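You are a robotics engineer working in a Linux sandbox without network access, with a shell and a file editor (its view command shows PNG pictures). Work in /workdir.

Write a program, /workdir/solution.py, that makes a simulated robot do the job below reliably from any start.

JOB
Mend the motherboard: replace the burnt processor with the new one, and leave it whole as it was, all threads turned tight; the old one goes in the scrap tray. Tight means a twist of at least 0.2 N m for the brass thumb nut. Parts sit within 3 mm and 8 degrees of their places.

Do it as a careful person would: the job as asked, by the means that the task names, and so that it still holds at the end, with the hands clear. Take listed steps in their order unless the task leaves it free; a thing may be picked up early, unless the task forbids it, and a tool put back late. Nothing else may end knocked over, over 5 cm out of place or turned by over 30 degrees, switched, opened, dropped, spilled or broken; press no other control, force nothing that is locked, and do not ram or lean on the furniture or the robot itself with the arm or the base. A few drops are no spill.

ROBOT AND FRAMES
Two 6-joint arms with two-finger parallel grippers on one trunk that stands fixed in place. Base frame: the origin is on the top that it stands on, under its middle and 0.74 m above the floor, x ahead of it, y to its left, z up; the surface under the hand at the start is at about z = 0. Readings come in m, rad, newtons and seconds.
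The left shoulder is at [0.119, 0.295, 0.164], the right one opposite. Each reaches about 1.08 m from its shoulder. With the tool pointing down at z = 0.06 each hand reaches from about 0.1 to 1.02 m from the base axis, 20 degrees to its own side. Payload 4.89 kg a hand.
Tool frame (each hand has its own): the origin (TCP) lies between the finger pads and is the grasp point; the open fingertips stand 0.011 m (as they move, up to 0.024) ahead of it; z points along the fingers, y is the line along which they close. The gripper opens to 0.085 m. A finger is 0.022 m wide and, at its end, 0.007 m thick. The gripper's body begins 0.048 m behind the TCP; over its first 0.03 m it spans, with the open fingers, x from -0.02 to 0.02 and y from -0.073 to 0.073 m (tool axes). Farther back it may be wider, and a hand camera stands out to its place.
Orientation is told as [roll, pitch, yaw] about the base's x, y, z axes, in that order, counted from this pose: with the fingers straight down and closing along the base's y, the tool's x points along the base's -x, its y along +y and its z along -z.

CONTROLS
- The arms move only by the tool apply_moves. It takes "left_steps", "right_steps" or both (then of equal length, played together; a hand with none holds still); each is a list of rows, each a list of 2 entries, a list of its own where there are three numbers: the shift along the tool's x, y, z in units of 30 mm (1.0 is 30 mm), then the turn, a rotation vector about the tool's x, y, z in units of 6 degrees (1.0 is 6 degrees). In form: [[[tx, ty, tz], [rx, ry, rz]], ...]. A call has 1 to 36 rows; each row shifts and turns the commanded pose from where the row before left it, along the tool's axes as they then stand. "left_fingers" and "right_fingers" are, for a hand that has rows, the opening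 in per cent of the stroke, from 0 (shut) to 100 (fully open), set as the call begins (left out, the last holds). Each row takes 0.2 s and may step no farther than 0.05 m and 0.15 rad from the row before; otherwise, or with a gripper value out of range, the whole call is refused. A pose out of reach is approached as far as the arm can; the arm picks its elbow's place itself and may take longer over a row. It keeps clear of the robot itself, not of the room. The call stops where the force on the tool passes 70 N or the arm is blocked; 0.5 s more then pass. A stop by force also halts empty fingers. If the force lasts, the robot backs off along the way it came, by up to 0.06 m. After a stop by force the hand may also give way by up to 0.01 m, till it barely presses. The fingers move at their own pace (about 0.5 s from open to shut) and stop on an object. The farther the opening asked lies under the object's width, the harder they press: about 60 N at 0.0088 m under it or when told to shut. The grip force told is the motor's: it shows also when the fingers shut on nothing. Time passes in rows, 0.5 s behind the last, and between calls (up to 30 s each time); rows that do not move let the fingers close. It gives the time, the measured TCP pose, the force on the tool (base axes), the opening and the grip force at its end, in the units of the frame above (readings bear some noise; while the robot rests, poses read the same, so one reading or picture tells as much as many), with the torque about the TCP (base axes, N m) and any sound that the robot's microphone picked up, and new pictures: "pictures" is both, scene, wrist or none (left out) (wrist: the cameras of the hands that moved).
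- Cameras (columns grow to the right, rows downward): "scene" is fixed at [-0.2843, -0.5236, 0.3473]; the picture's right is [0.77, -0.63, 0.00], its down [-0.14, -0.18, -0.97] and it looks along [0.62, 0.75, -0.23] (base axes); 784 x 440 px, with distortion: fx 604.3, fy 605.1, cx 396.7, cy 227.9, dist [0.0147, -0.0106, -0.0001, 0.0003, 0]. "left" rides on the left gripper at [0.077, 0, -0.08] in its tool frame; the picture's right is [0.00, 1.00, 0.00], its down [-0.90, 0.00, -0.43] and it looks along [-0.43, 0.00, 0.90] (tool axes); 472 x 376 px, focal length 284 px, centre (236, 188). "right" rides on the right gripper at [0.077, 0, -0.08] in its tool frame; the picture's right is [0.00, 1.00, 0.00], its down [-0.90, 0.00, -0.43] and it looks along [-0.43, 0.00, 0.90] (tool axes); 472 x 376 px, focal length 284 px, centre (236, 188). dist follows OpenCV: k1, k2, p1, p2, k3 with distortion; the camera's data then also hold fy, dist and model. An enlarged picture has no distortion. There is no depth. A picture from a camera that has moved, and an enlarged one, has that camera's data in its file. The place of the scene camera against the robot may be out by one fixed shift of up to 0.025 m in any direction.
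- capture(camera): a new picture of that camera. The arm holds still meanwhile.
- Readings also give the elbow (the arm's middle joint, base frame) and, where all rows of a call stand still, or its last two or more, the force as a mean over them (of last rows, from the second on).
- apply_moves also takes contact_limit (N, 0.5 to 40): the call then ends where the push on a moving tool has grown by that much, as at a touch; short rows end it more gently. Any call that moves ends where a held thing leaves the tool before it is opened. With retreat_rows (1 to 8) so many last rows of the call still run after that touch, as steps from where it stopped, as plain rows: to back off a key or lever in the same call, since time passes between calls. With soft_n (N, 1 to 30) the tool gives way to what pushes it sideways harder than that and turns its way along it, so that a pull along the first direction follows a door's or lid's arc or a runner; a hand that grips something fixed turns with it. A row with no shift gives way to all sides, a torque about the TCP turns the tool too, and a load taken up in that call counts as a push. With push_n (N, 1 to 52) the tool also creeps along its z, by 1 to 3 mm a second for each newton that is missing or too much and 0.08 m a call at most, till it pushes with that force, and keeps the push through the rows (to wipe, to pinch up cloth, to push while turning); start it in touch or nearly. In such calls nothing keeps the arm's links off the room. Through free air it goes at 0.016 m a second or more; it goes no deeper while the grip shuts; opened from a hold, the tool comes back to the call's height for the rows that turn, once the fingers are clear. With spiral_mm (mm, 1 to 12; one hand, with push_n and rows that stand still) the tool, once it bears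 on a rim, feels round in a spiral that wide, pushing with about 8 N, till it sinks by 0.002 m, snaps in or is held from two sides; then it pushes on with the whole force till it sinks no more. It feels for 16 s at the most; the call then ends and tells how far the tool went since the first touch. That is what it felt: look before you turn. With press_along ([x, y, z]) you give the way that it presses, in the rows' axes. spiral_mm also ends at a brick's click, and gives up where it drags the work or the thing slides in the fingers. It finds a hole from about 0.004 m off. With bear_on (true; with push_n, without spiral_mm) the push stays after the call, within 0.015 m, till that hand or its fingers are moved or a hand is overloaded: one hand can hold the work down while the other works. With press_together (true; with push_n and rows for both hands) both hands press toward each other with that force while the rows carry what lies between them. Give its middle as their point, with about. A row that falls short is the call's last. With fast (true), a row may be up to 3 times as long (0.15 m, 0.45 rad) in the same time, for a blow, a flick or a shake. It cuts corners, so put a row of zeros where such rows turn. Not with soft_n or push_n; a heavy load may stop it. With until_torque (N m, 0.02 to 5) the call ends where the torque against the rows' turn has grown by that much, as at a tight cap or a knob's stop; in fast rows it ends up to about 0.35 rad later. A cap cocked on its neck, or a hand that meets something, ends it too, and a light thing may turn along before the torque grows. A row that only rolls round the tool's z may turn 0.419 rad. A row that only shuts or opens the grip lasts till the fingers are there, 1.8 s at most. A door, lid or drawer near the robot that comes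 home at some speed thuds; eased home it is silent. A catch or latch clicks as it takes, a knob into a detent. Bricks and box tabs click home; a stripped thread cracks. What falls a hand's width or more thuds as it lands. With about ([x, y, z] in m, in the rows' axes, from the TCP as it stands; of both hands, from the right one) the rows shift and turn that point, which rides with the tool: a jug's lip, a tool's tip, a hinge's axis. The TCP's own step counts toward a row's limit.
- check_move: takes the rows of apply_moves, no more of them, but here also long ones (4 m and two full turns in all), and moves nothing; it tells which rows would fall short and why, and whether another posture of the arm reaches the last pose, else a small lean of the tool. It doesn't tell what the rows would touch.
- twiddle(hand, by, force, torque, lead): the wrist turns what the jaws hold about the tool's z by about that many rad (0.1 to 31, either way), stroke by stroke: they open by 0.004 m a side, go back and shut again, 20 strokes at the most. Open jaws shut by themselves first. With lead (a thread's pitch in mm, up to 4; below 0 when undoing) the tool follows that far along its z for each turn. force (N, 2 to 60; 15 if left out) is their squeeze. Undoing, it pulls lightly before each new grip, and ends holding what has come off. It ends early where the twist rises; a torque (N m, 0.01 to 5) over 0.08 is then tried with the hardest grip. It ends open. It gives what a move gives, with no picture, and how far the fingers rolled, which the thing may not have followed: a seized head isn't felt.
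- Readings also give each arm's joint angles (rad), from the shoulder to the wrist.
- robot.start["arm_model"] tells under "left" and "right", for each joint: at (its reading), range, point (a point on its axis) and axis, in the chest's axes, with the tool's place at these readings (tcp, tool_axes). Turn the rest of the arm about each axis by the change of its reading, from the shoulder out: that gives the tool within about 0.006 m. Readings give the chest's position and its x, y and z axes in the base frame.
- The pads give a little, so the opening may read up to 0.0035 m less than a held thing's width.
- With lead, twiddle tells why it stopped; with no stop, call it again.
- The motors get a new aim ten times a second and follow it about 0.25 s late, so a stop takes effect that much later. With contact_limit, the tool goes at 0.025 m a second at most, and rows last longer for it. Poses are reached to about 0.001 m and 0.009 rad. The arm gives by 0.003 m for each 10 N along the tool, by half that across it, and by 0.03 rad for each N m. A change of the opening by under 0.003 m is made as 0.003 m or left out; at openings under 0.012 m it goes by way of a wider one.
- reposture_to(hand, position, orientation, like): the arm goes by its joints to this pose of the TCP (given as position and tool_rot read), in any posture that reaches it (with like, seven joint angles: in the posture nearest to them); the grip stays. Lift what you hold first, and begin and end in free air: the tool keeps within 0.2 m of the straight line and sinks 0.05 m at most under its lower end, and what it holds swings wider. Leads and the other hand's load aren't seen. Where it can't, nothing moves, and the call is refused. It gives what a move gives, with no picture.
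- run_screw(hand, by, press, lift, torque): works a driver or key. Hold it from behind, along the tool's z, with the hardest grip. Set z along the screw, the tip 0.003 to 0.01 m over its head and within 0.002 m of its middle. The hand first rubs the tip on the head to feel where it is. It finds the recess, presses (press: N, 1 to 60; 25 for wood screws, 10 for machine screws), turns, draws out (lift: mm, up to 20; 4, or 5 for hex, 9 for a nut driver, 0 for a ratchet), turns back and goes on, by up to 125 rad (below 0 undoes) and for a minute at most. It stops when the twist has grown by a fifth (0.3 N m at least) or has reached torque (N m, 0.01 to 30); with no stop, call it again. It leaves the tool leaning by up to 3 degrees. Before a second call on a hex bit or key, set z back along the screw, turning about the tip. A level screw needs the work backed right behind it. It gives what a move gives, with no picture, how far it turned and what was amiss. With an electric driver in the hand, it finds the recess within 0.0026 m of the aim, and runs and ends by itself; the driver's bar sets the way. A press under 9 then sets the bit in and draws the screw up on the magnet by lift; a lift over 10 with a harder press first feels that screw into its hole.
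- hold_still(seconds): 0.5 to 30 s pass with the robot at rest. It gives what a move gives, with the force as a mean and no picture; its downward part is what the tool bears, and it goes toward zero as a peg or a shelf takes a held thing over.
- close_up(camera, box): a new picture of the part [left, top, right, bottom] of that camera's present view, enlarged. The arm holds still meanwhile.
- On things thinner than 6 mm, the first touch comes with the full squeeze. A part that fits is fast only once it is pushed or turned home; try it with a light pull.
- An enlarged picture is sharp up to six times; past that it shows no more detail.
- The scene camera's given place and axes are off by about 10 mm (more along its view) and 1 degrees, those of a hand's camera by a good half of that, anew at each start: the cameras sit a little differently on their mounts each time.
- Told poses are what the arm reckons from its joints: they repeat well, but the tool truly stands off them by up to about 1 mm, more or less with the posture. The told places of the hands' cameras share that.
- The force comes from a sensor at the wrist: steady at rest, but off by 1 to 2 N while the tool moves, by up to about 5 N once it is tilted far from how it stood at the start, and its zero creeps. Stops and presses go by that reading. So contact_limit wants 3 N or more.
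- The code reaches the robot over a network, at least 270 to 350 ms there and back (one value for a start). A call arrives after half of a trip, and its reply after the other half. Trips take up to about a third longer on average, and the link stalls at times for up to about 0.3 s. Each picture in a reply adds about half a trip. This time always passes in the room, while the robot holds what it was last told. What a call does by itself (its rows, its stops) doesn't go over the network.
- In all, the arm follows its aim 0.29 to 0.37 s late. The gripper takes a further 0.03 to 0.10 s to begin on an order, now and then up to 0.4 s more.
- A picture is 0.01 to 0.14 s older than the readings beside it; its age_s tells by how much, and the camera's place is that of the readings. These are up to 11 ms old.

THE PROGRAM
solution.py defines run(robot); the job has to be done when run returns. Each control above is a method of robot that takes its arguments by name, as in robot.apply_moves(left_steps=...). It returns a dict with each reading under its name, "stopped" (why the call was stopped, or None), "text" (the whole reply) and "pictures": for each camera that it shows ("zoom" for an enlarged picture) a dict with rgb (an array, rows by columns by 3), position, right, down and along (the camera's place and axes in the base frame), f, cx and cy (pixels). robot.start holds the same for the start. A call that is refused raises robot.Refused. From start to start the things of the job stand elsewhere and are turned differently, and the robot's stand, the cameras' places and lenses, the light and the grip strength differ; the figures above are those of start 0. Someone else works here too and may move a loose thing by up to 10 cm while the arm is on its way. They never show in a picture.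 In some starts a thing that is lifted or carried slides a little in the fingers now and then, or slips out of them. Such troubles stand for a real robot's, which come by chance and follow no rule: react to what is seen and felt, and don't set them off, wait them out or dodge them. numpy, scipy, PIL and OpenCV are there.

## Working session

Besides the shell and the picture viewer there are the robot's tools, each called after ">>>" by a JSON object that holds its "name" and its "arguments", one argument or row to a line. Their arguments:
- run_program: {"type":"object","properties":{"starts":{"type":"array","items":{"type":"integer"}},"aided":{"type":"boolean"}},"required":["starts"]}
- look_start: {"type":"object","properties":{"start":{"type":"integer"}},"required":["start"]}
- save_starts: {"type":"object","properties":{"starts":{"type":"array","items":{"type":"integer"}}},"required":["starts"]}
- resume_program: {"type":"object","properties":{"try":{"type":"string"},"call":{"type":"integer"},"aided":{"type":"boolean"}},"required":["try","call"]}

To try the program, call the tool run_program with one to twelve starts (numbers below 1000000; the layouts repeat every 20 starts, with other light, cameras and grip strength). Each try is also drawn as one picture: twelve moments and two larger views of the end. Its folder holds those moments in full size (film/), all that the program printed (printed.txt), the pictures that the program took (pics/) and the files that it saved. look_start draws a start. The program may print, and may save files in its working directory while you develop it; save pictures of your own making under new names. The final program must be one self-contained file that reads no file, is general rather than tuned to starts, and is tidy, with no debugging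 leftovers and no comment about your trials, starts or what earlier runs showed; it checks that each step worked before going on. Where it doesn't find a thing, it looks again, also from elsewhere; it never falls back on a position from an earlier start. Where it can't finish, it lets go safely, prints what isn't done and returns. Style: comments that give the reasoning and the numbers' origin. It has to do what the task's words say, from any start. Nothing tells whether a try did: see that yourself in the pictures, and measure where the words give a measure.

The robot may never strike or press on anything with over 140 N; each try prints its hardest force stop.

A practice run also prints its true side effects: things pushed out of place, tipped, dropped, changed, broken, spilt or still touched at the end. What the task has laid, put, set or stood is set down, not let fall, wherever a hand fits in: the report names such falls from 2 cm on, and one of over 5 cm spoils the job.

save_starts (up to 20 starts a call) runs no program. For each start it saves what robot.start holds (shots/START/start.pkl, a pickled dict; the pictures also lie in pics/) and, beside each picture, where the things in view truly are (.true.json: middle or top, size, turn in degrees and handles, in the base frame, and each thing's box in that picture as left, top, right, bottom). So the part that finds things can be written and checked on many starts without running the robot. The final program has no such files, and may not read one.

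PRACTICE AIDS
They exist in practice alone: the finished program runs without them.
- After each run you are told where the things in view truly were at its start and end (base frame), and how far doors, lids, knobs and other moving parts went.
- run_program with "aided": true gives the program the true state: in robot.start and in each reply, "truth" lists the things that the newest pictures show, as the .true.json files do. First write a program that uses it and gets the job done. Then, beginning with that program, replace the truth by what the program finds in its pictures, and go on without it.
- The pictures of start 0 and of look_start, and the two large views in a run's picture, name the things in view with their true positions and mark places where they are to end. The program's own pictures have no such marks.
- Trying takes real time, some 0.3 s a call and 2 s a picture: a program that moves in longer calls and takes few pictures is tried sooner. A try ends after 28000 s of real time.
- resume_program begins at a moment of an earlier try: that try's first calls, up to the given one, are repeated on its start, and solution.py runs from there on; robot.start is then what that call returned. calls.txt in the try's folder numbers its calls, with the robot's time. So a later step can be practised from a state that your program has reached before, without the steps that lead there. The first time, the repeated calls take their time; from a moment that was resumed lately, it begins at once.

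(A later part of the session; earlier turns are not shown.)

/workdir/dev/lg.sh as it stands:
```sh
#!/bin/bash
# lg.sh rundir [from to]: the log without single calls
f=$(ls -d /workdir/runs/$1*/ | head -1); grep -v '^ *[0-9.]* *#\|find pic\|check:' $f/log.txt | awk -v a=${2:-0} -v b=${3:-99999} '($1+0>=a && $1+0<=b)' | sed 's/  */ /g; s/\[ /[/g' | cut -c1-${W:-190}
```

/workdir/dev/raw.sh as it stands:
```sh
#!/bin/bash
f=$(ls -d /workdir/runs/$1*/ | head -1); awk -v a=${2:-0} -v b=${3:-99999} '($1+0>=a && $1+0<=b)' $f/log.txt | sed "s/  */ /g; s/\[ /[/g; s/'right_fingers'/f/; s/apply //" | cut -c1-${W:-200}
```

```bash
cd /workdir && W=170 dev/raw.sh "065*466" 636 765 | head -60; echo ======; W=170 dev/lg.sh "065*466" 314 640 | head -60
```

```text
 636.3 #313 4 [448.8 -367.7 52.1] [-0.1 0.3 112.7] F [-0.2, -0.1, -0.9] Mz -0.01 gap 36.7 0.1 
 636.3 LOCATE second thumb nut
 636.3 PRINT Looking for the second thumb nut.
 640.7 #316 13 {f: 100.0} [451. -400.3 250.1] [0.1 0.1 89.9] F [-0.4, 0.1, -0.3] Mz 0.0 gap 84.7 0.0 
 640.7 #317 capture 
 640.7 SUSPECTS pic 317 [[450, -371, 0]] T [450 -370 13] y-157.0 t90 [161 -101 8] y71.0 t0
 646.9 #320 11 {f: 100.0} [449. -370.8 110.3] [0.1 0.1 90. ] F [-0.2, 0.2, 0.2] Mz 0.01 gap 84.7 0.0 
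 646.9 #321 close_up [154, 103, 318, 234] 
 654.0 #324 23 {f: 100.0} [450.2 -371.1 109.9] [0.1 -0.1 -29.8] F [0.0, 0.2, -0.1] Mz -0.03 gap 84.7 0.2 
 654.0 #325 close_up [131, 86, 336, 250] 
 659.4 #328 15 {f: 100.0} [449.3 -371.7 109.3] [0. 0.1 -90. ] F [0.0, 0.3, -0.3] Mz 0.0 gap 84.7 0.0 
 659.4 #329 close_up [157, 104, 321, 235] 
 659.4 INSPECT second thumb nut True at [450. -371. -0.] pic 329 best mid [449.8 -369.9 12.5] tilt 90 col 0.97 met 0.84 t 10 took mid [450. -370. 12.] tilt 90 T [450 -370
 659.4 SET_RIGHT second thumb nut
 659.4 TAKE_STOCK second thumb nut
 659.4 LOCATE fan
 678.0 #332 31 {f: 100.0} [340.4 -370.3 92. ] [0. 0. 89.5] F [-0.3, -0.4, -0.3] Mz -0.02 gap 84.7 0.1 
 678.0 #333 close_up [86, 49, 391, 292] 
 678.0 find pic 333 [339.9 -370.8 -0.3][-0.2 0. 0. ] col 1.00 met 0.83 t 0.3
 678.0 SIGHT fan True [339.9 -370.8 -0.3][-0.2 0. 0. ] T [340 -371 15] y-90.0 t0
 685.4 #336 11 {f: 44.2} [449.4 -366.7 61.1] [0.4 0.3 113.1] F [0.0, 0.0, 0.2] Mz 0.02 gap 38.1 0.1 
 686.8 #337 2 [447.9 -367.2 51.3] [0.1 -0.1 113.1] F [0.3, -0.1, 0.0] Mz 0.02 gap 38.1 0.0 
 689.0 #338 6 {'contact_limit': 5} [449.3 -367.6 26.8] [-0.3 0.1 112.6] F [0.1, -0.3, -0.1] Mz 0.01 gap 38.1 0.0 
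 691.1 #339 1 {f: 18.4} [449.3 -367.6 26.9] [-0.3 0.1 112.6] F [0.0, -0.3, 0.0] Mz 0.01 gap 24.9 44.6 
 692.9 #340 4 [449.3 -367.3 38.2] [-0.3 0.1 112.6] F [0.0, -0.1, -0.5] Mz -0.01 gap 24.9 44.4 
 692.9 FREE_PLACE second thumb nut
 692.9 PLACE [452.9 -376.9 12.8][22.9 -114.9 -114.9]
 692.9 SET_DOWN second thumb nut
 695.1 #343 2 [449.3 -368.6 44.9] [0.1 -0.1 112.6] F [0.0, 0.1, -0.4] Mz -0.01 gap 24.9 43.8 
 698.4 #344 11 {'contact_limit': 5} [449. -367.3 26.8] [0.1 -0.1 112.6] F [-1.1, -0.1, 3.2] Mz 0.01 gap 24.9 44.1 
 699.9 #345 1 {f: 43.4} [449.2 -367.2 25.2] [-0.3 0.2 112.6] F [-0.2, 0.0, -0.3] Mz 0.02 gap 36.7 0.2 
 701.7 #346 4 [449. -367.3 50.2] [-0.4 0.2 112.6] F [0.1, -0.1, -0.9] Mz 0.0 gap 36.7 0.1 
 701.7 LOCATE second thumb nut
 701.7 PRINT Looking for the second thumb nut.
 706.0 #349 13 {f: 100.0} [450.7 -400.1 249.8] [0. -0.2 90.3] F [0.1, 0.2, -0.7] Mz -0.01 gap 85.1 0.1 
 706.0 #350 capture 
 706.0 SUSPECTS pic 350 [[450, -371, 0]] T [450 -369 13] y-157.0 t90 [161 -101 8] y71.0 t0
 711.9 #353 11 {f: 100.0} [449.3 -371. 109.9] [0.3 -0.1 89.8] F [-0.1, 0.2, 0.2] Mz 0.0 gap 85.1 0.0 
 711.9 #354 close_up [154, 104, 318, 235] 
 719.0 #357 23 {f: 100.0} [449.9 -371.2 110.6] [0.1 -0.1 -29.9] F [0.0, -0.3, -0.6] Mz 0.01 gap 85.1 0.1 
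 719.0 #358 close_up [132, 86, 337, 249] 
 724.4 #361 15 {f: 100.0} [449.8 -370.5 109.8] [-0.2 -0.1 -90. ] F [-0.1, -0.2, -0.7] Mz -0.01 gap 85.1 0.1 
 724.4 #362 close_up [156, 104, 321, 235] 
 724.4 INSPECT second thumb nut True at [450. -371. -0.] pic 362 best mid [449.9 -369.3 13.2] tilt 90 col 0.96 met 0.83 t 8 took mid [450. -369. 13.] tilt 90 T [450 -369 
 724.4 SET_RIGHT second thumb nut
 724.4 TAKE_STOCK second thumb nut
 724.4 LOCATE fan
 741.5 #365 31 {f: 100.0} [339.6 -371. 91.3] [0. 0.1 90.1] F [0.8, 0.5, -0.7] Mz -0.02 gap 85.1 0.1 
 741.5 #366 close_up [85, 50, 391, 294] 
 741.5 find pic 366 [339.8 -370.9 -0.4][-0.3 0. 0. ] col 1.00 met 0.83 t 0.2
 741.5 SIGHT fan True [339.8 -370.9 -0.4][-0.3 0. 0. ] T [340 -371 15] y-90.0 t0
 749.1 #369 11 {f: 44.2} [449.2 -367.1 62.1] [0.1 -0.1 112.8] F [-0.4, 0.2, 0.0] Mz 0.03 gap 38.1 0.1 
 750.5 #370 2 [449.4 -367.1 52. ] [0.1 -0.1 113.3] F [-0.1, 0.0, -0.2] Mz 0.02 gap 38.1 0.1 
 752.8 #371 6 {'contact_limit': 5} [448.6 -366.9 26.8] [0. 0.5 112.9] F [0.0, -0.2, 0.0] Mz 0.02 gap 38.1 0.1 
 754.9 #372 1 {f: 18.4} [448.6 -366.9 26.9] [0. 0.5 112.9] F [-0.4, -0.1, 0.1] Mz 0.01 gap 24.9 44.9 
 756.7 #373 4 [449.2 -367.1 39. ] [0. 0.5 112.9] F [-0.3, -0.3, -0.9] Mz -0.02 gap 24.9 44.1 
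 756.7 FREE_PLACE second thumb nut
 756.7 PLACE [452.9 -376.9 12.8][23.3 -114.7 -114.7]
 756.7 SET_DOWN second thumb nut
 758.8 #376 2 [448.6 -367.9 44.8] [0.1 -0.1 112.9] F [0.2, 0.0, -0.7] Mz 0.0 gap 24.9 44.9 
======
 314.8 PRINT The second thumb nut has slipped out of the fingers.
 316.4 LOCATE second thumb nut
 316.4 PRINT Looking for the second thumb nut.
 320.4 SUSPECTS pic 165 [[233, 233, 0]] T [234 227 13] y-158.0 t90 [161 -101 8] y71.0 t0
 342.6 INSPECT second thumb nut False at [101. 61. 30.] pic 177 best mid [125.6 90.3 5.3] tilt 106 col 0.54 met 0.34 t 9 T [234 227 13] y-158.0 t90 [161 -101 8] y71.0 t0
 375.0 INSPECT second thumb nut True at [233. 233. -0.] pic 189 best mid [233.8 227.2 13.7] tilt 90 col 0.86 met 0.86 t 10 took mid [234. 227. 14.] tilt 90 T [234 227 13]
 375.0 PICK second thumb nut
 375.0 LOCATE second thumb nut
 375.0 PRINT Looking for the second thumb nut.
 392.1 SUSPECTS pic 193 [[234, 227, 0]] T [234 227 13] y-158.0 t90 [161 -101 8] y71.0 t0
 414.9 INSPECT second thumb nut True at [234. 227. -0.] pic 205 best mid [234. 227.2 13. ] tilt 90 col 0.93 met 0.85 t 10 took mid [234. 227. 13.] tilt 90 T [234 227 13] 
 414.9 SET_RIGHT second thumb nut
 414.9 TAKE_STOCK second thumb nut
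 442.4 FREE_PLACE second thumb nut
 442.4 PLACE [452.8 -376.9 12.8][22.7 -115.1 -115.1]
 442.4 SET_DOWN second thumb nut
 473.5 LOCATE second thumb nut
 473.5 PRINT Looking for the second thumb nut.
 477.9 SUSPECTS pic 236 [[450, -370, 0]] T [450 -370 13] y-158.0 t90 [161 -101 8] y71.0 t0
 495.9 INSPECT second thumb nut True at [450. -370. -0.] pic 248 best mid [450.5 -369.7 13.4] tilt 90 col 0.97 met 0.84 t 9 took mid [451. -370. 13.] tilt 90 T [450 -370 
 495.9 SET_RIGHT second thumb nut
 495.9 TAKE_STOCK second thumb nut
 495.9 LOCATE fan
 514.1 SIGHT fan True [340. -370.7 -0.2][-0.1 0. 0. ] T [340 -371 15] y-90.0 t0
 528.5 FREE_PLACE second thumb nut
 528.5 PLACE [452.9 -376.9 12.8][22.9 -114.9 -114.9]
 528.5 SET_DOWN second thumb nut
 530.7 PRINT DROP second thumb nut [453.2 -376.8 30.4][23.1 -114.7 -115.4]
 532.1 PRINT The second thumb nut has slipped out of the fingers.
 533.8 LOCATE second thumb nut
 533.8 PRINT Looking for the second thumb nut.
 538.0 SUSPECTS pic 268 [[450, -370, 0]] T [450 -369 13] y-157.0 t90 [161 -101 8] y71.0 t0
 556.4 INSPECT second thumb nut True at [450. -370. -0.] pic 280 best mid [449.8 -369.5 12.8] tilt 90 col 0.96 met 0.83 t 10 took mid [450. -369. 13.] tilt 90 T [450 -369
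 556.4 PICK second thumb nut
 556.4 LOCATE second thumb nut
 556.4 PRINT Looking for the second thumb nut.
 575.7 SUSPECTS pic 284 [[450, -370, 0]] T [450 -369 13] y-157.0 t90 [161 -101 8] y71.0 t0
 594.1 INSPECT second thumb nut True at [450. -370. -0.] pic 296 best mid [449.8 -369.3 13.1] tilt 90 col 0.96 met 0.84 t 10 took mid [450. -369. 13.] tilt 90 T [450 -369
 594.1 SET_RIGHT second thumb nut
 594.1 TAKE_STOCK second thumb nut
 594.1 LOCATE fan
 613.3 SIGHT fan True [340. -370.7 -0.2][-0.2 0. 0. ] T [340 -371 15] y-90.0 t0
 627.6 FREE_PLACE second thumb nut
 627.6 PLACE [452.9 -376.9 12.8][23. -114.8 -114.8]
 627.6 SET_DOWN second thumb nut
 636.3 LOCATE second thumb nut
 636.3 PRINT Looking for the second thumb nut.
```

```bash
cd /workdir && W=190 dev/lg.sh "065*486" 70 330 | head -24; echo ...; W=190 dev/lg.sh "065*486" 1200 1330 | head -24;  echo ======; W=190 dev/lg.sh "065*468" 70 260 | head -20; echo =====; W=190 dev/lg.sh "065*460" 1360 1500 | head -14;  W=190 dev/lg.sh "065*460" 2440 2540 | head -24
```

```text
 71.1 GRIP fan [164.7 50.2 67.9][-0. 0. 0.] in tool [0.2 0.1 22.4] T [165 50 83] y-90.0 t0
 73.9 FREE_PLACE fan
 73.9 PLACE [340. -370. 0.][0. 0. 0.]
 73.9 SET_DOWN fan
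 77.2 PRINT DROP fan [167.6 15.5 120.8][-0.1 0.1 0. ]
 78.6 PRINT The fan has slipped out of the fingers.
 80.2 PICK fan
 80.2 LOCATE fan
 80.2 PRINT Looking for the fan.
 83.8 SUSPECTS pic 58 [[118, 43, 25], [89, 45, 0], [91, 79, 0]] T [230 8 41] y-104.0 t130
 105.9 INSPECT fan False at [168. 16. 30.] pic 70 best mid [201.8 1. 47.7] tilt 75 col 0.89 met 0.38 t 8 T [230 8 41] y-104.0 t130
 138.7 INSPECT fan False at [118. 43. 25.] pic 83 best mid [105.9 23.1 78.5] tilt 90 col 0.55 met 0.46 t 8 T [230 8 41] y-104.0 t130
 168.1 INSPECT fan False at [89. 45. -0.] pic 97 best mid [106.5 30.8 74.2] tilt 95 col 0.66 met 0.47 t 9 T [230 8 41] y-104.0 t130
 202.6 INSPECT fan False at [91. 79. -0.] pic 110 best mid [92.1 59.4 29.7] tilt 90 col 0.39 met 0.51 t 10 T [230 8 41] y-104.0 t130
 219.1 SUSPECTS pic 114 [[93, 54, 0], [93, 9, 25], [75, 71, 0]] T [230 8 41] y-104.0 t130
 239.1 INSPECT fan False at [93. 9. 25.] pic 126 best mid [58.7 -10.9 13.9] tilt 110 col 0.85 met 0.34 t 10 T [230 8 41] y-104.0 t130
 253.6 SUSPECTS pic 130 [[103, 75, 0], [102, 105, 0], [169, 119, 25]] T [230 8 41] y-104.0 t130
 278.5 INSPECT fan False at [102. 105. -0.] pic 143 best mid [98.6 86.5 12.3] tilt 90 col 0.50 met 0.39 t 9 T [230 8 41] y-104.0 t130
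 310.6 INSPECT fan False at [169. 119. 25.] pic 155 best mid [221.6 126. -5.1] tilt 77 col 0.88 met 0.22 t 10 T [230 8 41] y-104.0 t130
 326.8 SUSPECTS pic 159 [[227, 160, 25], [243, 159, 0], [244, 139, 0]] T [230 8 41] y-104.0 t130
...
1204.1 INSPECT fan False at [465. -644. 25.] pic 523 best mid [507.2 -675.8 11. ] tilt 90 col 0.89 met 0.38 t 5 T [230 8 41] y-104.0 t130
1238.8 INSPECT fan False at [399. -653. 25.] pic 534 best mid [427.9 -640. 33.2] tilt 100 col 0.48 met 0.41 t 5 T [230 8 41] y-104.0 t130
1238.8 SET_RIGHT fan
1238.8 TAKE_STOCK fan
1238.8 LOCATE new processor
1256.2 SIGHT new processor True [44.9 -143.7 16. ][-0.1 -0.1 25.8] T [45 -144 19] y-64.0 t0
1277.5 LOCATE fan
1277.5 PRINT Looking for the fan.
1286.2 SUSPECTS pic 563 [[100, 21, 0], [100, 75, 0], [100, 53, 0]] T [230 8 41] y-104.0 t130
1305.7 INSPECT fan False at [100. 21. -0.] pic 575 best mid [100.5 10.9 53.6] tilt 87 col 0.60 met 0.34 t 8 T [230 8 41] y-104.0 t130
======
 72.2 FREE_PLACE fan
 72.2 PLACE [130. -130. 0.][0. 0. -0.]
 72.2 SET_DOWN fan
 76.8 PRINT DROP fan [118.4 -61.1 80.1][-0. 0. -0.]
 78.2 PRINT The fan has slipped out of the fingers.
 79.7 PICK fan
 79.7 LOCATE fan
 79.7 PRINT Looking for the fan.
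 83.3 SUSPECTS pic 58 [[119, -62, 0], [94, 49, 0], [93, 66, 0]] T [118 -63 19] y-90.0 t9
 105.1 INSPECT fan False at [119. -62. 0.] pic 70 best mid [118.5 -63.5 18.7] tilt 9 col 0.87 met 0.83 t 8 T [118 -63 19] y-90.0 t9
 135.2 INSPECT fan False at [94. 49. -0.] pic 82 best mid [100.5 19.4 71.5] tilt 78 col 0.91 met 0.38 t 8 T [118 -63 19] y-90.0 t9
 149.6 SUSPECTS pic 86 [[118, -61, 0], [109, 23, 0], [105, 67, 0]] T [118 -63 19] y-90.0 t9
 172.6 INSPECT fan False at [109. 23. -0.] pic 98 best mid [102.8 9.8 79.1] tilt 91 col 0.81 met 0.49 t 10 T [118 -63 19] y-90.0 t9
 204.4 INSPECT fan False at [105. 67. 0.] pic 110 best mid [101.8 33.7 77.7] tilt 90 col 0.79 met 0.46 t 10 T [118 -63 19] y-90.0 t9
 220.8 SUSPECTS pic 114 [[118, -63, 0], [107, 69, 0], [100, 67, 25]] T [118 -63 19] y-90.0 t9
 228.0 SUSPECTS pic 118 [[93, 104, 0], [76, 72, 25], [76, 100, 25]] T [118 -63 19] y-90.0 t9
 249.8 INSPECT fan False at [93. 104. -0.] pic 130 best mid [90.1 61.4 -2.9] tilt 94 col 0.47 met 0.41 t 10 T [118 -63 19] y-90.0 t9
=====
1362.0 OFFER fan
1368.5 PRINT The fan has slipped out of the fingers.
1370.1 PICK fan
1370.1 LOCATE fan
1370.1 PRINT Looking for the fan.
1373.6 SUSPECTS pic 738 [[199, 26, 0], [219, 16, 0], [90, 150, 0]] T [223 8 18] y-76.0 t136
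1395.5 INSPECT fan False at [185. 82. 30.] pic 750 best mid [209.8 42.7 34.7] tilt 96 col 0.97 met 0.27 t 9 T [223 8 18] y-76.0 t136
1426.9 INSPECT fan False at [199. 26. -0.] pic 762 best mid [208.8 -12.6 12.5] tilt 94 col 0.90 met 0.39 t 8 T [223 8 18] y-76.0 t136
1456.8 INSPECT fan False at [219. 16. -0.] pic 774 best mid [222.8 8.1 18.6] tilt 135 col 0.80 met 0.68 t 10 T [223 8 18] y-76.0 t136
1487.9 INSPECT fan False at [90. 150. -0.] pic 790 best mid [89.6 198.8 -10.1] tilt 97 col 0.72 met 0.60 t 9 T [223 8 18] y-76.0 t136
2445.6 INSPECT fan True at [185. 25. 25.] pic 1279 best mid [223.1 8. 18.2] tilt 136 col 0.64 met 0.81 t 9 took mid [223. 8. 18.] tilt 136 T [223 8 18] y-76.0 t136
2445.6 SET_RIGHT fan
2445.6 TAKE_STOCK fan
2445.6 LOCATE scrap tray
2460.4 SIGHT scrap tray True [250.3 -119.9 0.3][-0.1 0. 89.9] T [250 -120 13] y-90.0 t0
2460.4 LOCATE burnt processor
2466.7 SIGHT burnt processor True [250.2 -118.6 4.1][-0. -0. 89.4] T [250 -119 7] y-1.0 t0
2483.7 FREE_PLACE fan
2483.7 PLACE [389.1 -85.8 19.7][-58.1 17.1 137.1]
2483.7 SET_DOWN fan
2504.8 LOCATE fan
2504.8 PRINT Looking for the fan.
2512.7 SUSPECTS pic 1312 [[382, -82, 0], [274, 79, 0], [276, 152, 0]] T [382 -81 15] y-125.0 t0
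2535.0 INSPECT fan True at [382. -82. -0.] pic 1324 best mid [382.1 -81.3 15.1] tilt 0 col 0.97 met 0.87 t 8 took mid [382. -81. 15.] tilt 0 T [382 -81 15] y-125.0 t0
```

```bash
cd /workdir && W=190 dev/raw.sh "065*471" 745 815 | grep -v "check:" | head -40;  W=190 dev/raw.sh "065*471" 745 815 | grep -c "check:"; W=190 dev/raw.sh "065*471" 745 815 | grep "check:" | cut -c40-130 | sed 's/[0-9]//g' | sort | uniq -c | sort -rn | head -5; echo =====; W=150 dev/lg.sh "065*465" 305 1100 | grep -E "INSPECT|DRAG|SIGHT scrap|DROP|PLACE \[|no way"
```

```text
 745.0 #373 4 {f: 100.0} [347.7 -348.1 135. ] [0. 0.1 90.1] F [1.1, 0.7, 0.2] Mz 0.0 gap 85.1 0.1 
 745.0 #374 close_up [149, 119, 302, 241] 
 751.9 #377 23 {f: 100.0} [348. -348.3 134.7] [-0.1 -0.3 -30. ] F [1.0, 0.9, 0.1] Mz -0.02 gap 85.1 0.1 
 751.9 #378 close_up [128, 101, 321, 255] 
 757.2 #381 15 {f: 100.0} [347.6 -348.4 135.6] [-0.4 0. -90. ] F [0.7, 0.6, -0.4] Mz -0.02 gap 85.1 0.0 
 757.2 #382 close_up [150, 118, 303, 240] 
 757.2 INSPECT second thumb nut True at [348. -348. 25.] pic 382 best mid [349.1 -336.1 12.5] tilt 90 col 0.96 met 0.91 t 7 took mid [349. -336. 12.] tilt 90 T [349 -336 13] y73.0 t90 [360 -
 757.2 SET_RIGHT second thumb nut
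 757.2 TAKE_STOCK second thumb nut
 757.2 LOCATE scrap tray
 772.8 #385 30 {f: 100.0} [249.8 -219.9 149.3] [-0.1 -0.3 90. ] F [0.5, 1.3, -0.5] Mz -0.02 gap 85.1 0.1 
 772.8 #386 close_up [104, 56, 347, 249] 
 772.8 find pic 386 [250.2 -220.3 0. ][-0. -0.1 -90. ] col 1.00 met 0.94 t 0.2
 772.8 SIGHT scrap tray True [250.2 -220.3 0. ][-0. -0.1 -90. ] T [250 -220 13] y-90.0 t0
 772.8 LOCATE first thumb nut
 778.5 #389 16 {f: 100.0} [361. -459.9 97.2] [0. 0.1 90. ] F [0.5, 1.7, -0.1] Mz -0.02 gap 85.1 0.0 
 778.5 #390 close_up [175, 145, 279, 228] 
 778.5 find pic 390 [360.6 -460. 0.1][0. 0. 0.] col 1.00 met 0.87 t 0.2
 778.5 SIGHT first thumb nut True [360.6 -460. 0.1][0. 0. 0.] T [349 -336 13] y73.0 t90 [360 -460 8] y-86.0 t0
 789.1 #395 25 {f: 44.2} [346.6 -316.7 65.5] [-23.9 -18.6 -9.3] F [1.2, 0.0, -1.0] Mz -0.05 gap 37.2 0.1 
 790.6 #396 2 [347.8 -316.9 55.8] [-23.8 -18.6 -9.2] F [0.9, 0.3, 0.1] Mz -0.05 gap 37.2 0.1 
 792.8 #397 6 {'contact_limit': 5} [344.4 -325.2 34.1] [-23.8 -18. -9.3] F [0.8, 0.3, -0.1] Mz -0.04 gap 37.2 0.0 
 794.2 #398 1 {f: 18.4} [344.3 -325.1 34.2] [-23.8 -18. -9.3] F [1.1, 0.4, 0.2] Mz -0.07 gap 25.3 40.4 
 796.1 #399 4 [344.2 -325.3 46.3] [-23.8 -18. -9.3] F [0.5, 0.4, -1.2] Mz -0.06 gap 25.3 40.7 
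 796.1 FREE_PLACE second thumb nut
 796.1 PRINT Stopped: no room to put the second thumb nut down. Not done: the second thumb nut taken off; the clamp bar taken off; the heat sink taken off; the burnt processor laid in the sc
 796.1 WITHDRAW 
 796.1 FREE_PLACE second thumb nut
 796.1 PLACE [345.2 -331.2 11.8][41.9 -35.5 -117.9]
 796.1 SET_DOWN second thumb nut
 802.3 #405 15 [350.6 -331.9 57. ] [0.3 24.9 -12.8] F [-0.4, 1.9, 0.7] Mz 0.09 gap 25.3 40.6 
 805.5 #406 11 {'contact_limit': 5} [350.4 -332.5 37.6] [-0.3 25. -13. ] F [-0.2, 1.9, 0.7] Mz 0.1 gap 25.3 41.1 
 807.0 #407 1 {f: 43.9} [350.4 -332.6 37.6] [-0.3 25. -13.5] F [0.1, 2.1, 1.3] Mz 0.13 gap 37.2 0.1 
 808.8 #408 4 [350.9 -333. 62.6] [-0.3 25. -13.5] F [0.7, 1.3, 0.0] Mz 0.05 gap 37.2 0.0 
 810.8 #409 5 [350.4 -333.4 200.3] [-0.3 25. -13.5] F [0.6, 0.9, 1.0] Mz 0.04 gap 37.2 0.0 
 812.6 #410 4 {f: 100.0} [350.5 -333.3 320. ] [-0.3 25. -13.5] F [0.3, 1.8, 0.1] Mz 0.1 gap 84.7 0.1 
5
      2 rt: row ,  (row : joint  at its end ( is at the shoulder); short by . m and . 
      1 rt: row , , ,  (row : the arm would meet the robot's body; short by . m and . r
      1 rt: row ,  (row : the arm would meet the robot's body; short by . m and . rad; no
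      1 rt: row  (row : the arm would meet the robot's body; short by . m and . rad; anothe
=====
 311.3 PRINT DROP first thumb nut [296.3 -339.7 38.2][-0.1 -0.1 33.2]
 336.5 INSPECT first thumb nut True at [288. -353. 0.] pic 179 best mid [289. -355.1 12. ] tilt 0 col 1.00 met 0.95 t 9 took mid [289. -355. 12.] tilt
 358.7 SIGHT scrap tray True [250.9 -319.9 0.1][-0.1 0.1 -89.7] T [251 -320 13] y-90.0 t0
 358.7 DRAG_OUT first thumb nut
 395.6 INSPECT first thumb nut True at [287. -353. 0.] pic 209 best mid [288.7 -355. 12. ] tilt 0 col 1.00 met 0.94 t 9 took mid [289. -355. 12.] tilt
 413.3 SIGHT scrap tray True [251. -319.7 0.3][-0.1 0.1 -89.7] T [251 -320 13] y-90.0 t0
 413.3 DRAG_OUT first thumb nut
 450.5 INSPECT first thumb nut True at [287. -353. 0.] pic 235 best mid [287.9 -355. 12. ] tilt 0 col 1.00 met 0.94 t 10 took mid [288. -355. 12.] til
 469.1 SIGHT scrap tray True [250.1 -319.7 0.3][-0.1 0.1 -89.7] T [250 -320 13] y-90.0 t0
 519.7 INSPECT first thumb nut True at [287. -353. 0.] pic 268 best mid [288.2 -355.2 12.1] tilt 0 col 1.00 met 0.95 t 9 took mid [288. -355. 12.] til
 537.4 SIGHT scrap tray True [250.6 -319.7 0.3][-0.1 0.1 -89.8] T [251 -320 13] y-90.0 t0
 537.4 DRAG_OUT first thumb nut
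 572.3 INSPECT first thumb nut True at [287. -353. 0.] pic 294 best mid [288.1 -355. 12.1] tilt 0 col 1.00 met 0.94 t 10 took mid [288. -355. 12.] til
 590.9 SIGHT scrap tray True [250.5 -319.7 0.3][-0.1 0.1 -89.8] T [251 -320 13] y-90.0 t0
 590.9 DRAG_OUT first thumb nut
 627.0 INSPECT first thumb nut True at [287. -353. 0.] pic 320 best mid [288.2 -354.9 12. ] tilt 0 col 0.99 met 0.94 t 9 took mid [288. -355. 12.] til
 645.1 SIGHT scrap tray True [250.8 -319.8 0.2][-0.1 0.1 -89.8] T [251 -320 13] y-90.0 t0
 645.1 DRAG_OUT first thumb nut
 697.9 INSPECT first thumb nut True at [283. -384. 0.] pic 355 best mid [284.5 -385.6 12.1] tilt 0 col 0.99 met 0.89 t 10 took mid [284. -386. 12.] ti
 731.8 SIGHT scrap tray True [249.1 -339.7 0.2][-0.1 0.1 -92.3] T [249 -340 13] y-92.0 t0
 757.2 INSPECT first thumb nut True at [283. -384. 0.] pic 389 best mid [284.5 -385.2 12.1] tilt 0 col 0.99 met 0.90 t 8 took mid [284. -385. 12.] til
 777.3 SIGHT scrap tray True [249.4 -339.7 0.3][-0.1 0.1 -92.2] T [249 -340 13] y-92.0 t0
 777.3 DRAG_OUT first thumb nut
 837.1 INSPECT first thumb nut True at [258. -380. 25.] pic 425 best mid [251.5 -373. 11.8] tilt 0 col 0.93 met 0.95 t 7 took mid [251. -373. 12.] til
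 859.6 SIGHT scrap tray True [225.4 -330.1 0.3][0. 0.1 -94.1] T [226 -330 13] y-94.0 t0
 859.6 DRAG_OUT first thumb nut
 921.4 INSPECT first thumb nut True at [248. -377. 25.] pic 475 best mid [240.9 -369.5 11.8] tilt 0 col 0.87 met 0.95 t 7 took mid [241. -370. 12.] ti
 943.6 SIGHT scrap tray True [218. -325.6 0.2][0.2 -0. -94.8] T [219 -326 13] y-95.0 t0
 943.6 DRAG_OUT first thumb nut
1005.5 INSPECT first thumb nut True at [218. -366. 0.] pic 534 best mid [220.2 -367.3 12.2] tilt 0 col 0.26 met 0.94 t 8 took mid [220. -367. 12.] til
1024.3 SIGHT scrap tray True [204.2 -324.2 0.1][0.3 -0.1 -95.6] T [205 -324 13] y-96.0 t0
1042.9 PLACE [340. -380. 0.][0. 0. 37.1]
1082.3 INSPECT first thumb nut True at [340. -379. -0.] pic 589 best mid [339.5 -379.4 7.9] tilt 0 col 0.97 met 0.90 t 8 took mid [339. -379. 8.] tilt
```

```bash
cd /workdir && grep -n "def merit" -A6 src/*.py; sed -n '/^def find_anyhow/,$p' src/c_vision.py; grep -n "BOARD_BODY" -B14 -A3 src/b_shapes.py | head -70; grep -n "PCB_TOP" src/*.py | head
```

```text
src/c_vision.py:160:def merit(fit):
src/c_vision.py-161-    return fit.met + 0.5 * fit.colour
src/c_vision.py-162-
src/c_vision.py-163-
src/c_vision.py-164-def search(views, shape, guess, axes, reach, swing, step, count=1, tint=1.0):
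src/c_vision.py-165-    """Try the shape on a grid of poses round the guess: shifted within reach along the axes and
src/c_vision.py-166-    turned within swing about them. Gives the count best poses that are not each other's
def find_anyhow(views, shape, period, place):
    """The fits near a place of a thing that may be any way up and may lean on something.
    Most things come to rest level, so such fits get a small bonus."""
    def near(frame, tilt, spread):
        """A face that catches the lamp loses its colour, so here the edges count for more."""
        return find_all(views, shape, frame, [2 * step] * 3, (tilt, tilt, 2 * step / shape.radius), step,
                        spread, count=2, tint=0.3)

    step, reach, fits = shape.radius / 16 + 2 * MM, 0.024, []
    place = np.r_[place[:2], max(place[2], reach - 2 * MM)]     # nothing lies under the bench's top
    for way_up in shape.ways_up:
        swing = period / 2 if abs(way_up[2, 2]) > 0.5 else np.pi
        for frame in search(views, shape, lying(shape, way_up, place), np.eye(3), [reach] * 3,
                            (0, 0, swing), step, count=2):
            fits += near(frame, 36 * DEG, LOOSE)
            fits += [fit._replace(met=fit.met + 0.04) for fit in near(frame, 0, LEVEL)]
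    # A thing that leans far lies between the ways up, so the best fit is tried tipped to all sides.
    best = max(fits, key=merit).frame
    pivot = shift(*apply(best, shape.middle))
    for tip in circle(22 * DEG, count=6):
        fits += find_all(views, shape, pivot @ turn(*tip) @ inv(pivot) @ best, [4 * MM] * 3, (0, 0, 0),
                         2 * MM, LOOSE, count=1, tint=0.3)
    return fits


def as_seen(view, shape, frame):
    """The shape with its edges moved to where this picture has them, its pose being known.
    Fitted to a later picture from the same side, it is free of the model's small errors."""
    seen, pixels, normals = view.outline(shape, frame)
    offsets, weights = view.snap(pixels, normals, max(1.5, 0.7 * MM * view.scale(frame)))
    to_camera = inv(view.camera) @ frame
    points = apply(to_camera, shape.points[seen])
    points[:, :2] += normals * (offsets * (weights > 0.5) * points[:, 2] / view.focal)[:, None]
    learnt = copy(shape)
    learnt.moved = np.zeros_like(shape.points)
    learnt.moved[seen] = apply(inv(to_camera), points) - shape.points[seen]
    learnt.points = shape.points + learnt.moved
    return learnt


# How free a thing is, as three shifts and three turns. RESTING: on a top of known height. LEVEL: on
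# any top. In the tool's axes (y between the pads), GRIPPED: still resting; HELD: as it was last
# seen; SLID: anywhere between the pads. LOOSE: anyhow.
RESTING = np.array([5 * MM, 5 * MM, 0.2 * MM, 0.15 * DEG, 0.15 * DEG, 5 * DEG])
LEVEL = np.array([5 * MM, 5 * MM, 5 * MM, 0.15 * DEG, 0.15 * DEG, 5 * DEG])
GRIPPED = np.array([5 * MM, 0.3 * MM, 0.2 * MM, 0.15 * DEG, 0.15 * DEG, 1 * DEG])
HELD = np.array([0.3 * MM, 0.3 * MM, 0.3 * MM, 0.4 * DEG, 0.5 * DEG, 1 * DEG])
SLID = np.array([5 * MM, 0.5 * MM, 5 * MM, 0.4 * DEG, 5 * DEG, 1 * DEG])
LOOSE = np.array([5 * MM, 5 * MM, 5 * MM, 5 * DEG, 5 * DEG, 5 * DEG])


164-    shape.paint('light', circle(4, count=4), 80, 0.5)
165-    shape.paint('light', lattice([-42, -24, -6], [-77]), 30, 0.5)
166-    shape.paint('gold', [GOLD_MARK.mean(0)], PCB_TOP, 0.2)
167-    return shape.finished()
168-
169-
170-def body(*blocks):
171-    """A shape that is only kept clear of, from (outline, height) pairs."""
172-    shape = Shape(0)
173-    for outline, height in blocks:
174-        shape.solid(outline, 0, height)
175-    return shape
176-
177-
178:BOARD_BODY = body(
179-    (rectangle(-90, 110, -105, 105), 4), (box(10, 125), 9),                     # plate, bolts
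180-    (rectangle(-75, 95, -85, 85), PCB_TOP), (rectangle(-69, -61, -64, 64), 27),     # board, slot
181-    (rectangle(-50, 2, -82, -72), 30), (rectangle(46, 65, -44, 44), 27),        # connector, capacitors
src/b_shapes.py:142:STUD_TOP, PCB_TOP, SOCKET_FOOT = 94, 18.6, 20.5
src/b_shapes.py:150:    shape.edge(rectangle(-75, 95.1, -85.1, 85.1), PCB_TOP)
src/b_shapes.py:151:    shape.edge(GOLD_MARK, PCB_TOP, step=2)
src/b_shapes.py:154:    shape.solid(rectangle(-75, 95, -85, 85), 17, PCB_TOP)
src/b_shapes.py:155:    shape.solid(rectangle(-50, 2, -82.2, -72.1), PCB_TOP, 30)
src/b_shapes.py:156:    shape.solid(rectangle(72, 97, -50, 75), PCB_TOP, 38)                # ports
src/b_shapes.py:157:    shape.solid(box(27.5, 27.5), PCB_TOP, 80)
src/b_shapes.py:161:    shape.paint('green', lattice([-55, -38, 30, 85], [-62, 62, 75]), PCB_TOP)
src/b_shapes.py:166:    shape.paint('gold', [GOLD_MARK.mean(0)], PCB_TOP, 0.2)
src/b_shapes.py:180:    (rectangle(-75, 95, -85, 85), PCB_TOP), (rectangle(-69, -61, -64, 64), 27),     # board, slot
```

```bash
cd /workdir && W=170 dev/raw.sh "065*465" 358.8 374 | grep -v check:; W=170 dev/raw.sh "065*465" 413.4 429 | grep -v check:;  W=170 dev/raw.sh "065*465" 469.2 491 | grep -v check:; W=170 dev/raw.sh "065*465" 537.5 551 | grep -v check:; W=170 dev/raw.sh "065*465" 591 605 | grep -v check:;  W=170 dev/raw.sh "065*465" 645.2 669 | grep -v check:; grep -n "TRAY_BODY =" -A4 src/b_shapes.py; sed -n '/^def tray_shape/,/return/p;/^def nut_shape/,/return/p' src/b_shapes.py; python3 dev/show.py 3 1 "065*465:179" "065*465:209" "065*465:205" 2>&1 | tail -1
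```

```text
 364.9 #190 10 {f: 0.0} [289.3 -355.1 78.4] [0. 0. 90.] F [-0.8, 0.9, 0.4] Mz 0.01 gap 0.0 44.3 
 369.9 #191 23 {'contact_limit': 5} [289.4 -355.5 42.8] [0.1 0. 90. ] F [-1.5, 0.3, 0.7] Mz 0.0 gap 0.0 44.7 >> stopped in row 20 (right hand): the force on the tool chan
 372.2 #192 14 {'push_n': 5} [287.9 -355. 42.9] [-0.1 0. 90. ] F [0.4, 0.1, 3.3] Mz -0.01 gap 0.0 44.7 >> right hand out of reach, approached as far as the arm can: row 7
 373.6 #193 2 [286.8 -354.6 81.6] [0. 0. 90.] F [-0.4, 0.7, -0.1] Mz -0.02 gap 0.0 44.1 
 373.6 LOCATE first thumb nut
 373.6 PRINT Looking for the first thumb nut.
 419.6 #216 10 {f: 0.0} [287.9 -354.6 78.6] [-0.2 0. 90.1] F [-0.6, 0.7, 0.9] Mz 0.0 gap 0.0 44.2 
 424.7 #217 24 {'contact_limit': 5} [289.1 -354.6 42.8] [0.3 0. 90.1] F [-0.4, -0.1, 0.8] Mz 0.0 gap 0.0 43.8 >> stopped in row 21 (right hand): the force on the tool cha
 427.1 #218 21 {'push_n': 5} [286.2 -354.1 42.8] [0.2 0. 90.1] F [0.1, 0.1, 3.5] Mz 0.01 gap 0.0 44.1 >> right hand out of reach, approached as far as the arm can: row 7 
 428.4 #219 2 [285.6 -354.2 81.4] [0.3 0. 90.1] F [-0.2, 0.3, 0.8] Mz 0.0 gap 0.0 44.5 
 428.4 LOCATE first thumb nut
 428.4 PRINT Looking for the first thumb nut.
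 482.0 #246 36 {f: 37.2} [289.9 -346.2 86. ] [-0.1 -8.3 -142.2] F [-0.5, 0.1, 0.6] Mz 0.01 gap 32.1 0.1 
 484.6 #247 8 {f: 37.2} [287.8 -355.3 67.1] [-0.1 -10.1 -179.9] F [-2.3, 0.1, 0.5] Mz 0.02 gap 32.1 0.0 
 486.0 #248 2 [287.6 -354. 56.4] [0.4 -10. -179.9] F [-1.7, 0.1, 1.5] Mz 0.02 gap 32.1 0.0 
 487.8 #249 6 {'contact_limit': 5} [288. -355.9 44.4] [0.1 -10.2 -179.9] F [-0.7, 0.0, 4.6] Mz -0.01 gap 32.1 0.0 >> stopped in row 5 (right hand): the force on the tool 
 489.0 #250 1 {f: 37.2} [288. -355.9 44.4] [0. -10.2 -179.9] F [-1.1, -0.1, 4.7] Mz 0.01 gap 32.1 0.3 
 490.6 #251 3 [287.5 -354.2 66.8] [-0.1 -10. -179.8] F [-1.0, -0.1, 0.6] Mz 0.01 gap 32.1 0.1 
 490.6 LOCATE first thumb nut
 490.6 PRINT Looking for the first thumb nut.
 542.5 #275 10 {f: 0.0} [288. -354.8 78.3] [0.2 0. 90.1] F [-1.3, 0.4, 0.4] Mz 0.02 gap 0.0 43.7 
 548.1 #276 23 {'contact_limit': 5} [288.7 -355. 42.8] [-0.3 -0.1 90.1] F [-0.7, -0.4, 1.6] Mz 0.02 gap 0.0 44.4 
 549.2 #277 21 {'push_n': 5} [288.7 -354.9 42.8] [-0.2 -0.1 90.1] F [-1.8, 0.0, 4.0] Mz 0.02 gap 0.0 43.9 >> right hand out of reach, approached as far as the arm can: ro
 550.6 #278 2 [288.6 -354.9 82. ] [-0.3 -0.1 90.1] F [-1.1, 1.2, 0.7] Mz -0.02 gap 0.0 44.2 
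 550.6 LOCATE first thumb nut
 550.6 PRINT Looking for the first thumb nut.
 597.0 #301 10 {f: 0.0} [288.8 -355.5 78.2] [-0.1 -0.2 90. ] F [-1.1, 0.1, 1.0] Mz -0.01 gap 0.0 42.1 
 602.0 #302 23 {'contact_limit': 5} [288.1 -355.4 42.9] [-0.1 -0.2 90. ] F [-0.4, 0.2, 0.5] Mz 0.0 gap 0.0 41.9 >> stopped in row 21 (right hand): the force on the tool c
 603.2 #303 14 {'push_n': 5} [288.2 -355.4 42.8] [-0.1 -0.1 90. ] F [-1.2, 0.3, 3.1] Mz -0.02 gap 0.0 42.6 >> right hand out of reach, approached as far as the arm can: r
 604.5 #304 2 [288.3 -354.9 81.6] [-0.1 -0.2 90. ] F [-0.8, 0.2, 0.2] Mz -0.03 gap 0.0 42.2 
 604.5 LOCATE first thumb nut
 604.5 PRINT Looking for the first thumb nut.
 658.6 #334 33 {f: 0.0} [289. -347.1 81.1] [-0.1 -20. -89.7] F [-0.4, 0.3, 0.6] Mz -0.01 gap 0.0 33.3 
 663.7 #335 24 {'contact_limit': 5} [288.8 -346.1 44.7] [0. -20. -90.2] F [-0.4, 0.3, 0.5] Mz 0.01 gap 0.0 33.2 >> stopped in row 21 (right hand): the force on the tool c
 667.5 #336 14 {'push_n': 5} [279.9 -360.1 39.8] [0. -20. -90.2] F [-0.1, 0.9, 2.5] Mz -0.03 gap 0.0 32.5 
 668.9 #337 2 [279.5 -361. 79.6] [0. -19.9 -90.2] F [-0.4, 0.1, 0.3] Mz -0.01 gap 0.0 32.7 
 668.9 LOCATE first thumb nut
 668.9 PRINT Looking for the first thumb nut.
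186:TRAY_BODY = body((box(65, 55), 4), *((rectangle(*wall), 26) for wall in (
187-    (-65, -61, -55, 55), (61, 65, -55, 55), (-65, 65, -55, -51), (-65, 65, 51, 55))))
188-PAD_BODY = body((box(35, 35), 3), (box(14, 14), 16))
189-
190-
def nut_shape():
    shape = Shape(1.5)
    shape.block(circle(12.8, count=48), 5, 15)                          # mean of the flutes
    shape.solid(circle(6.4), 0, 5)
    shape.edge(circle(6.4), 0)
    for z in (0, 15):
        shape.edge(circle(3.2, count=16), z)
    shape.paint('gold', np.r_[circle(11, count=12), circle(6, count=6)], 15)
    shape.paint('gold', circle(11, count=12), 5, facing=-Z)
    shape.paint_sides('gold', circle(12.8), [7, 13], 4)
    shape.paint_sides('gold', circle(6.4, count=12), [2], 4)
    shape.surround('gold', circle(16, count=12), 15, 10)
    across = [turn(z=angle)[:3, 0] for angle in np.arange(8) * np.pi / 8]
    for line in across:
        shape.pinch([(0, 0, 10)], line, 25.6)
        shape.pinch([(0, 0, 2.5)], line, 12.8, poor=True)               # upside down in a tight spot
    shape.pinch([(0, 0, 7.5)], Z, 15)
    shape.stands(across, 0)
    return shape.finished()
def tray_shape():
    shape = Shape(5)
    shape.edge(rounded(-65, 65, -55, 55, 12), 26)
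    shape.edge(rounded(-65, 65, -55, 55, 12), 0)
    shape.solid(rounded(-65, 65, -55, 55, 12), 0, 26)
    shape.paint('red', along(box(58, 48), 16)[0], 26)
    shape.surround('red', box(73, 63), 26, 16)
    return shape.finished()
```

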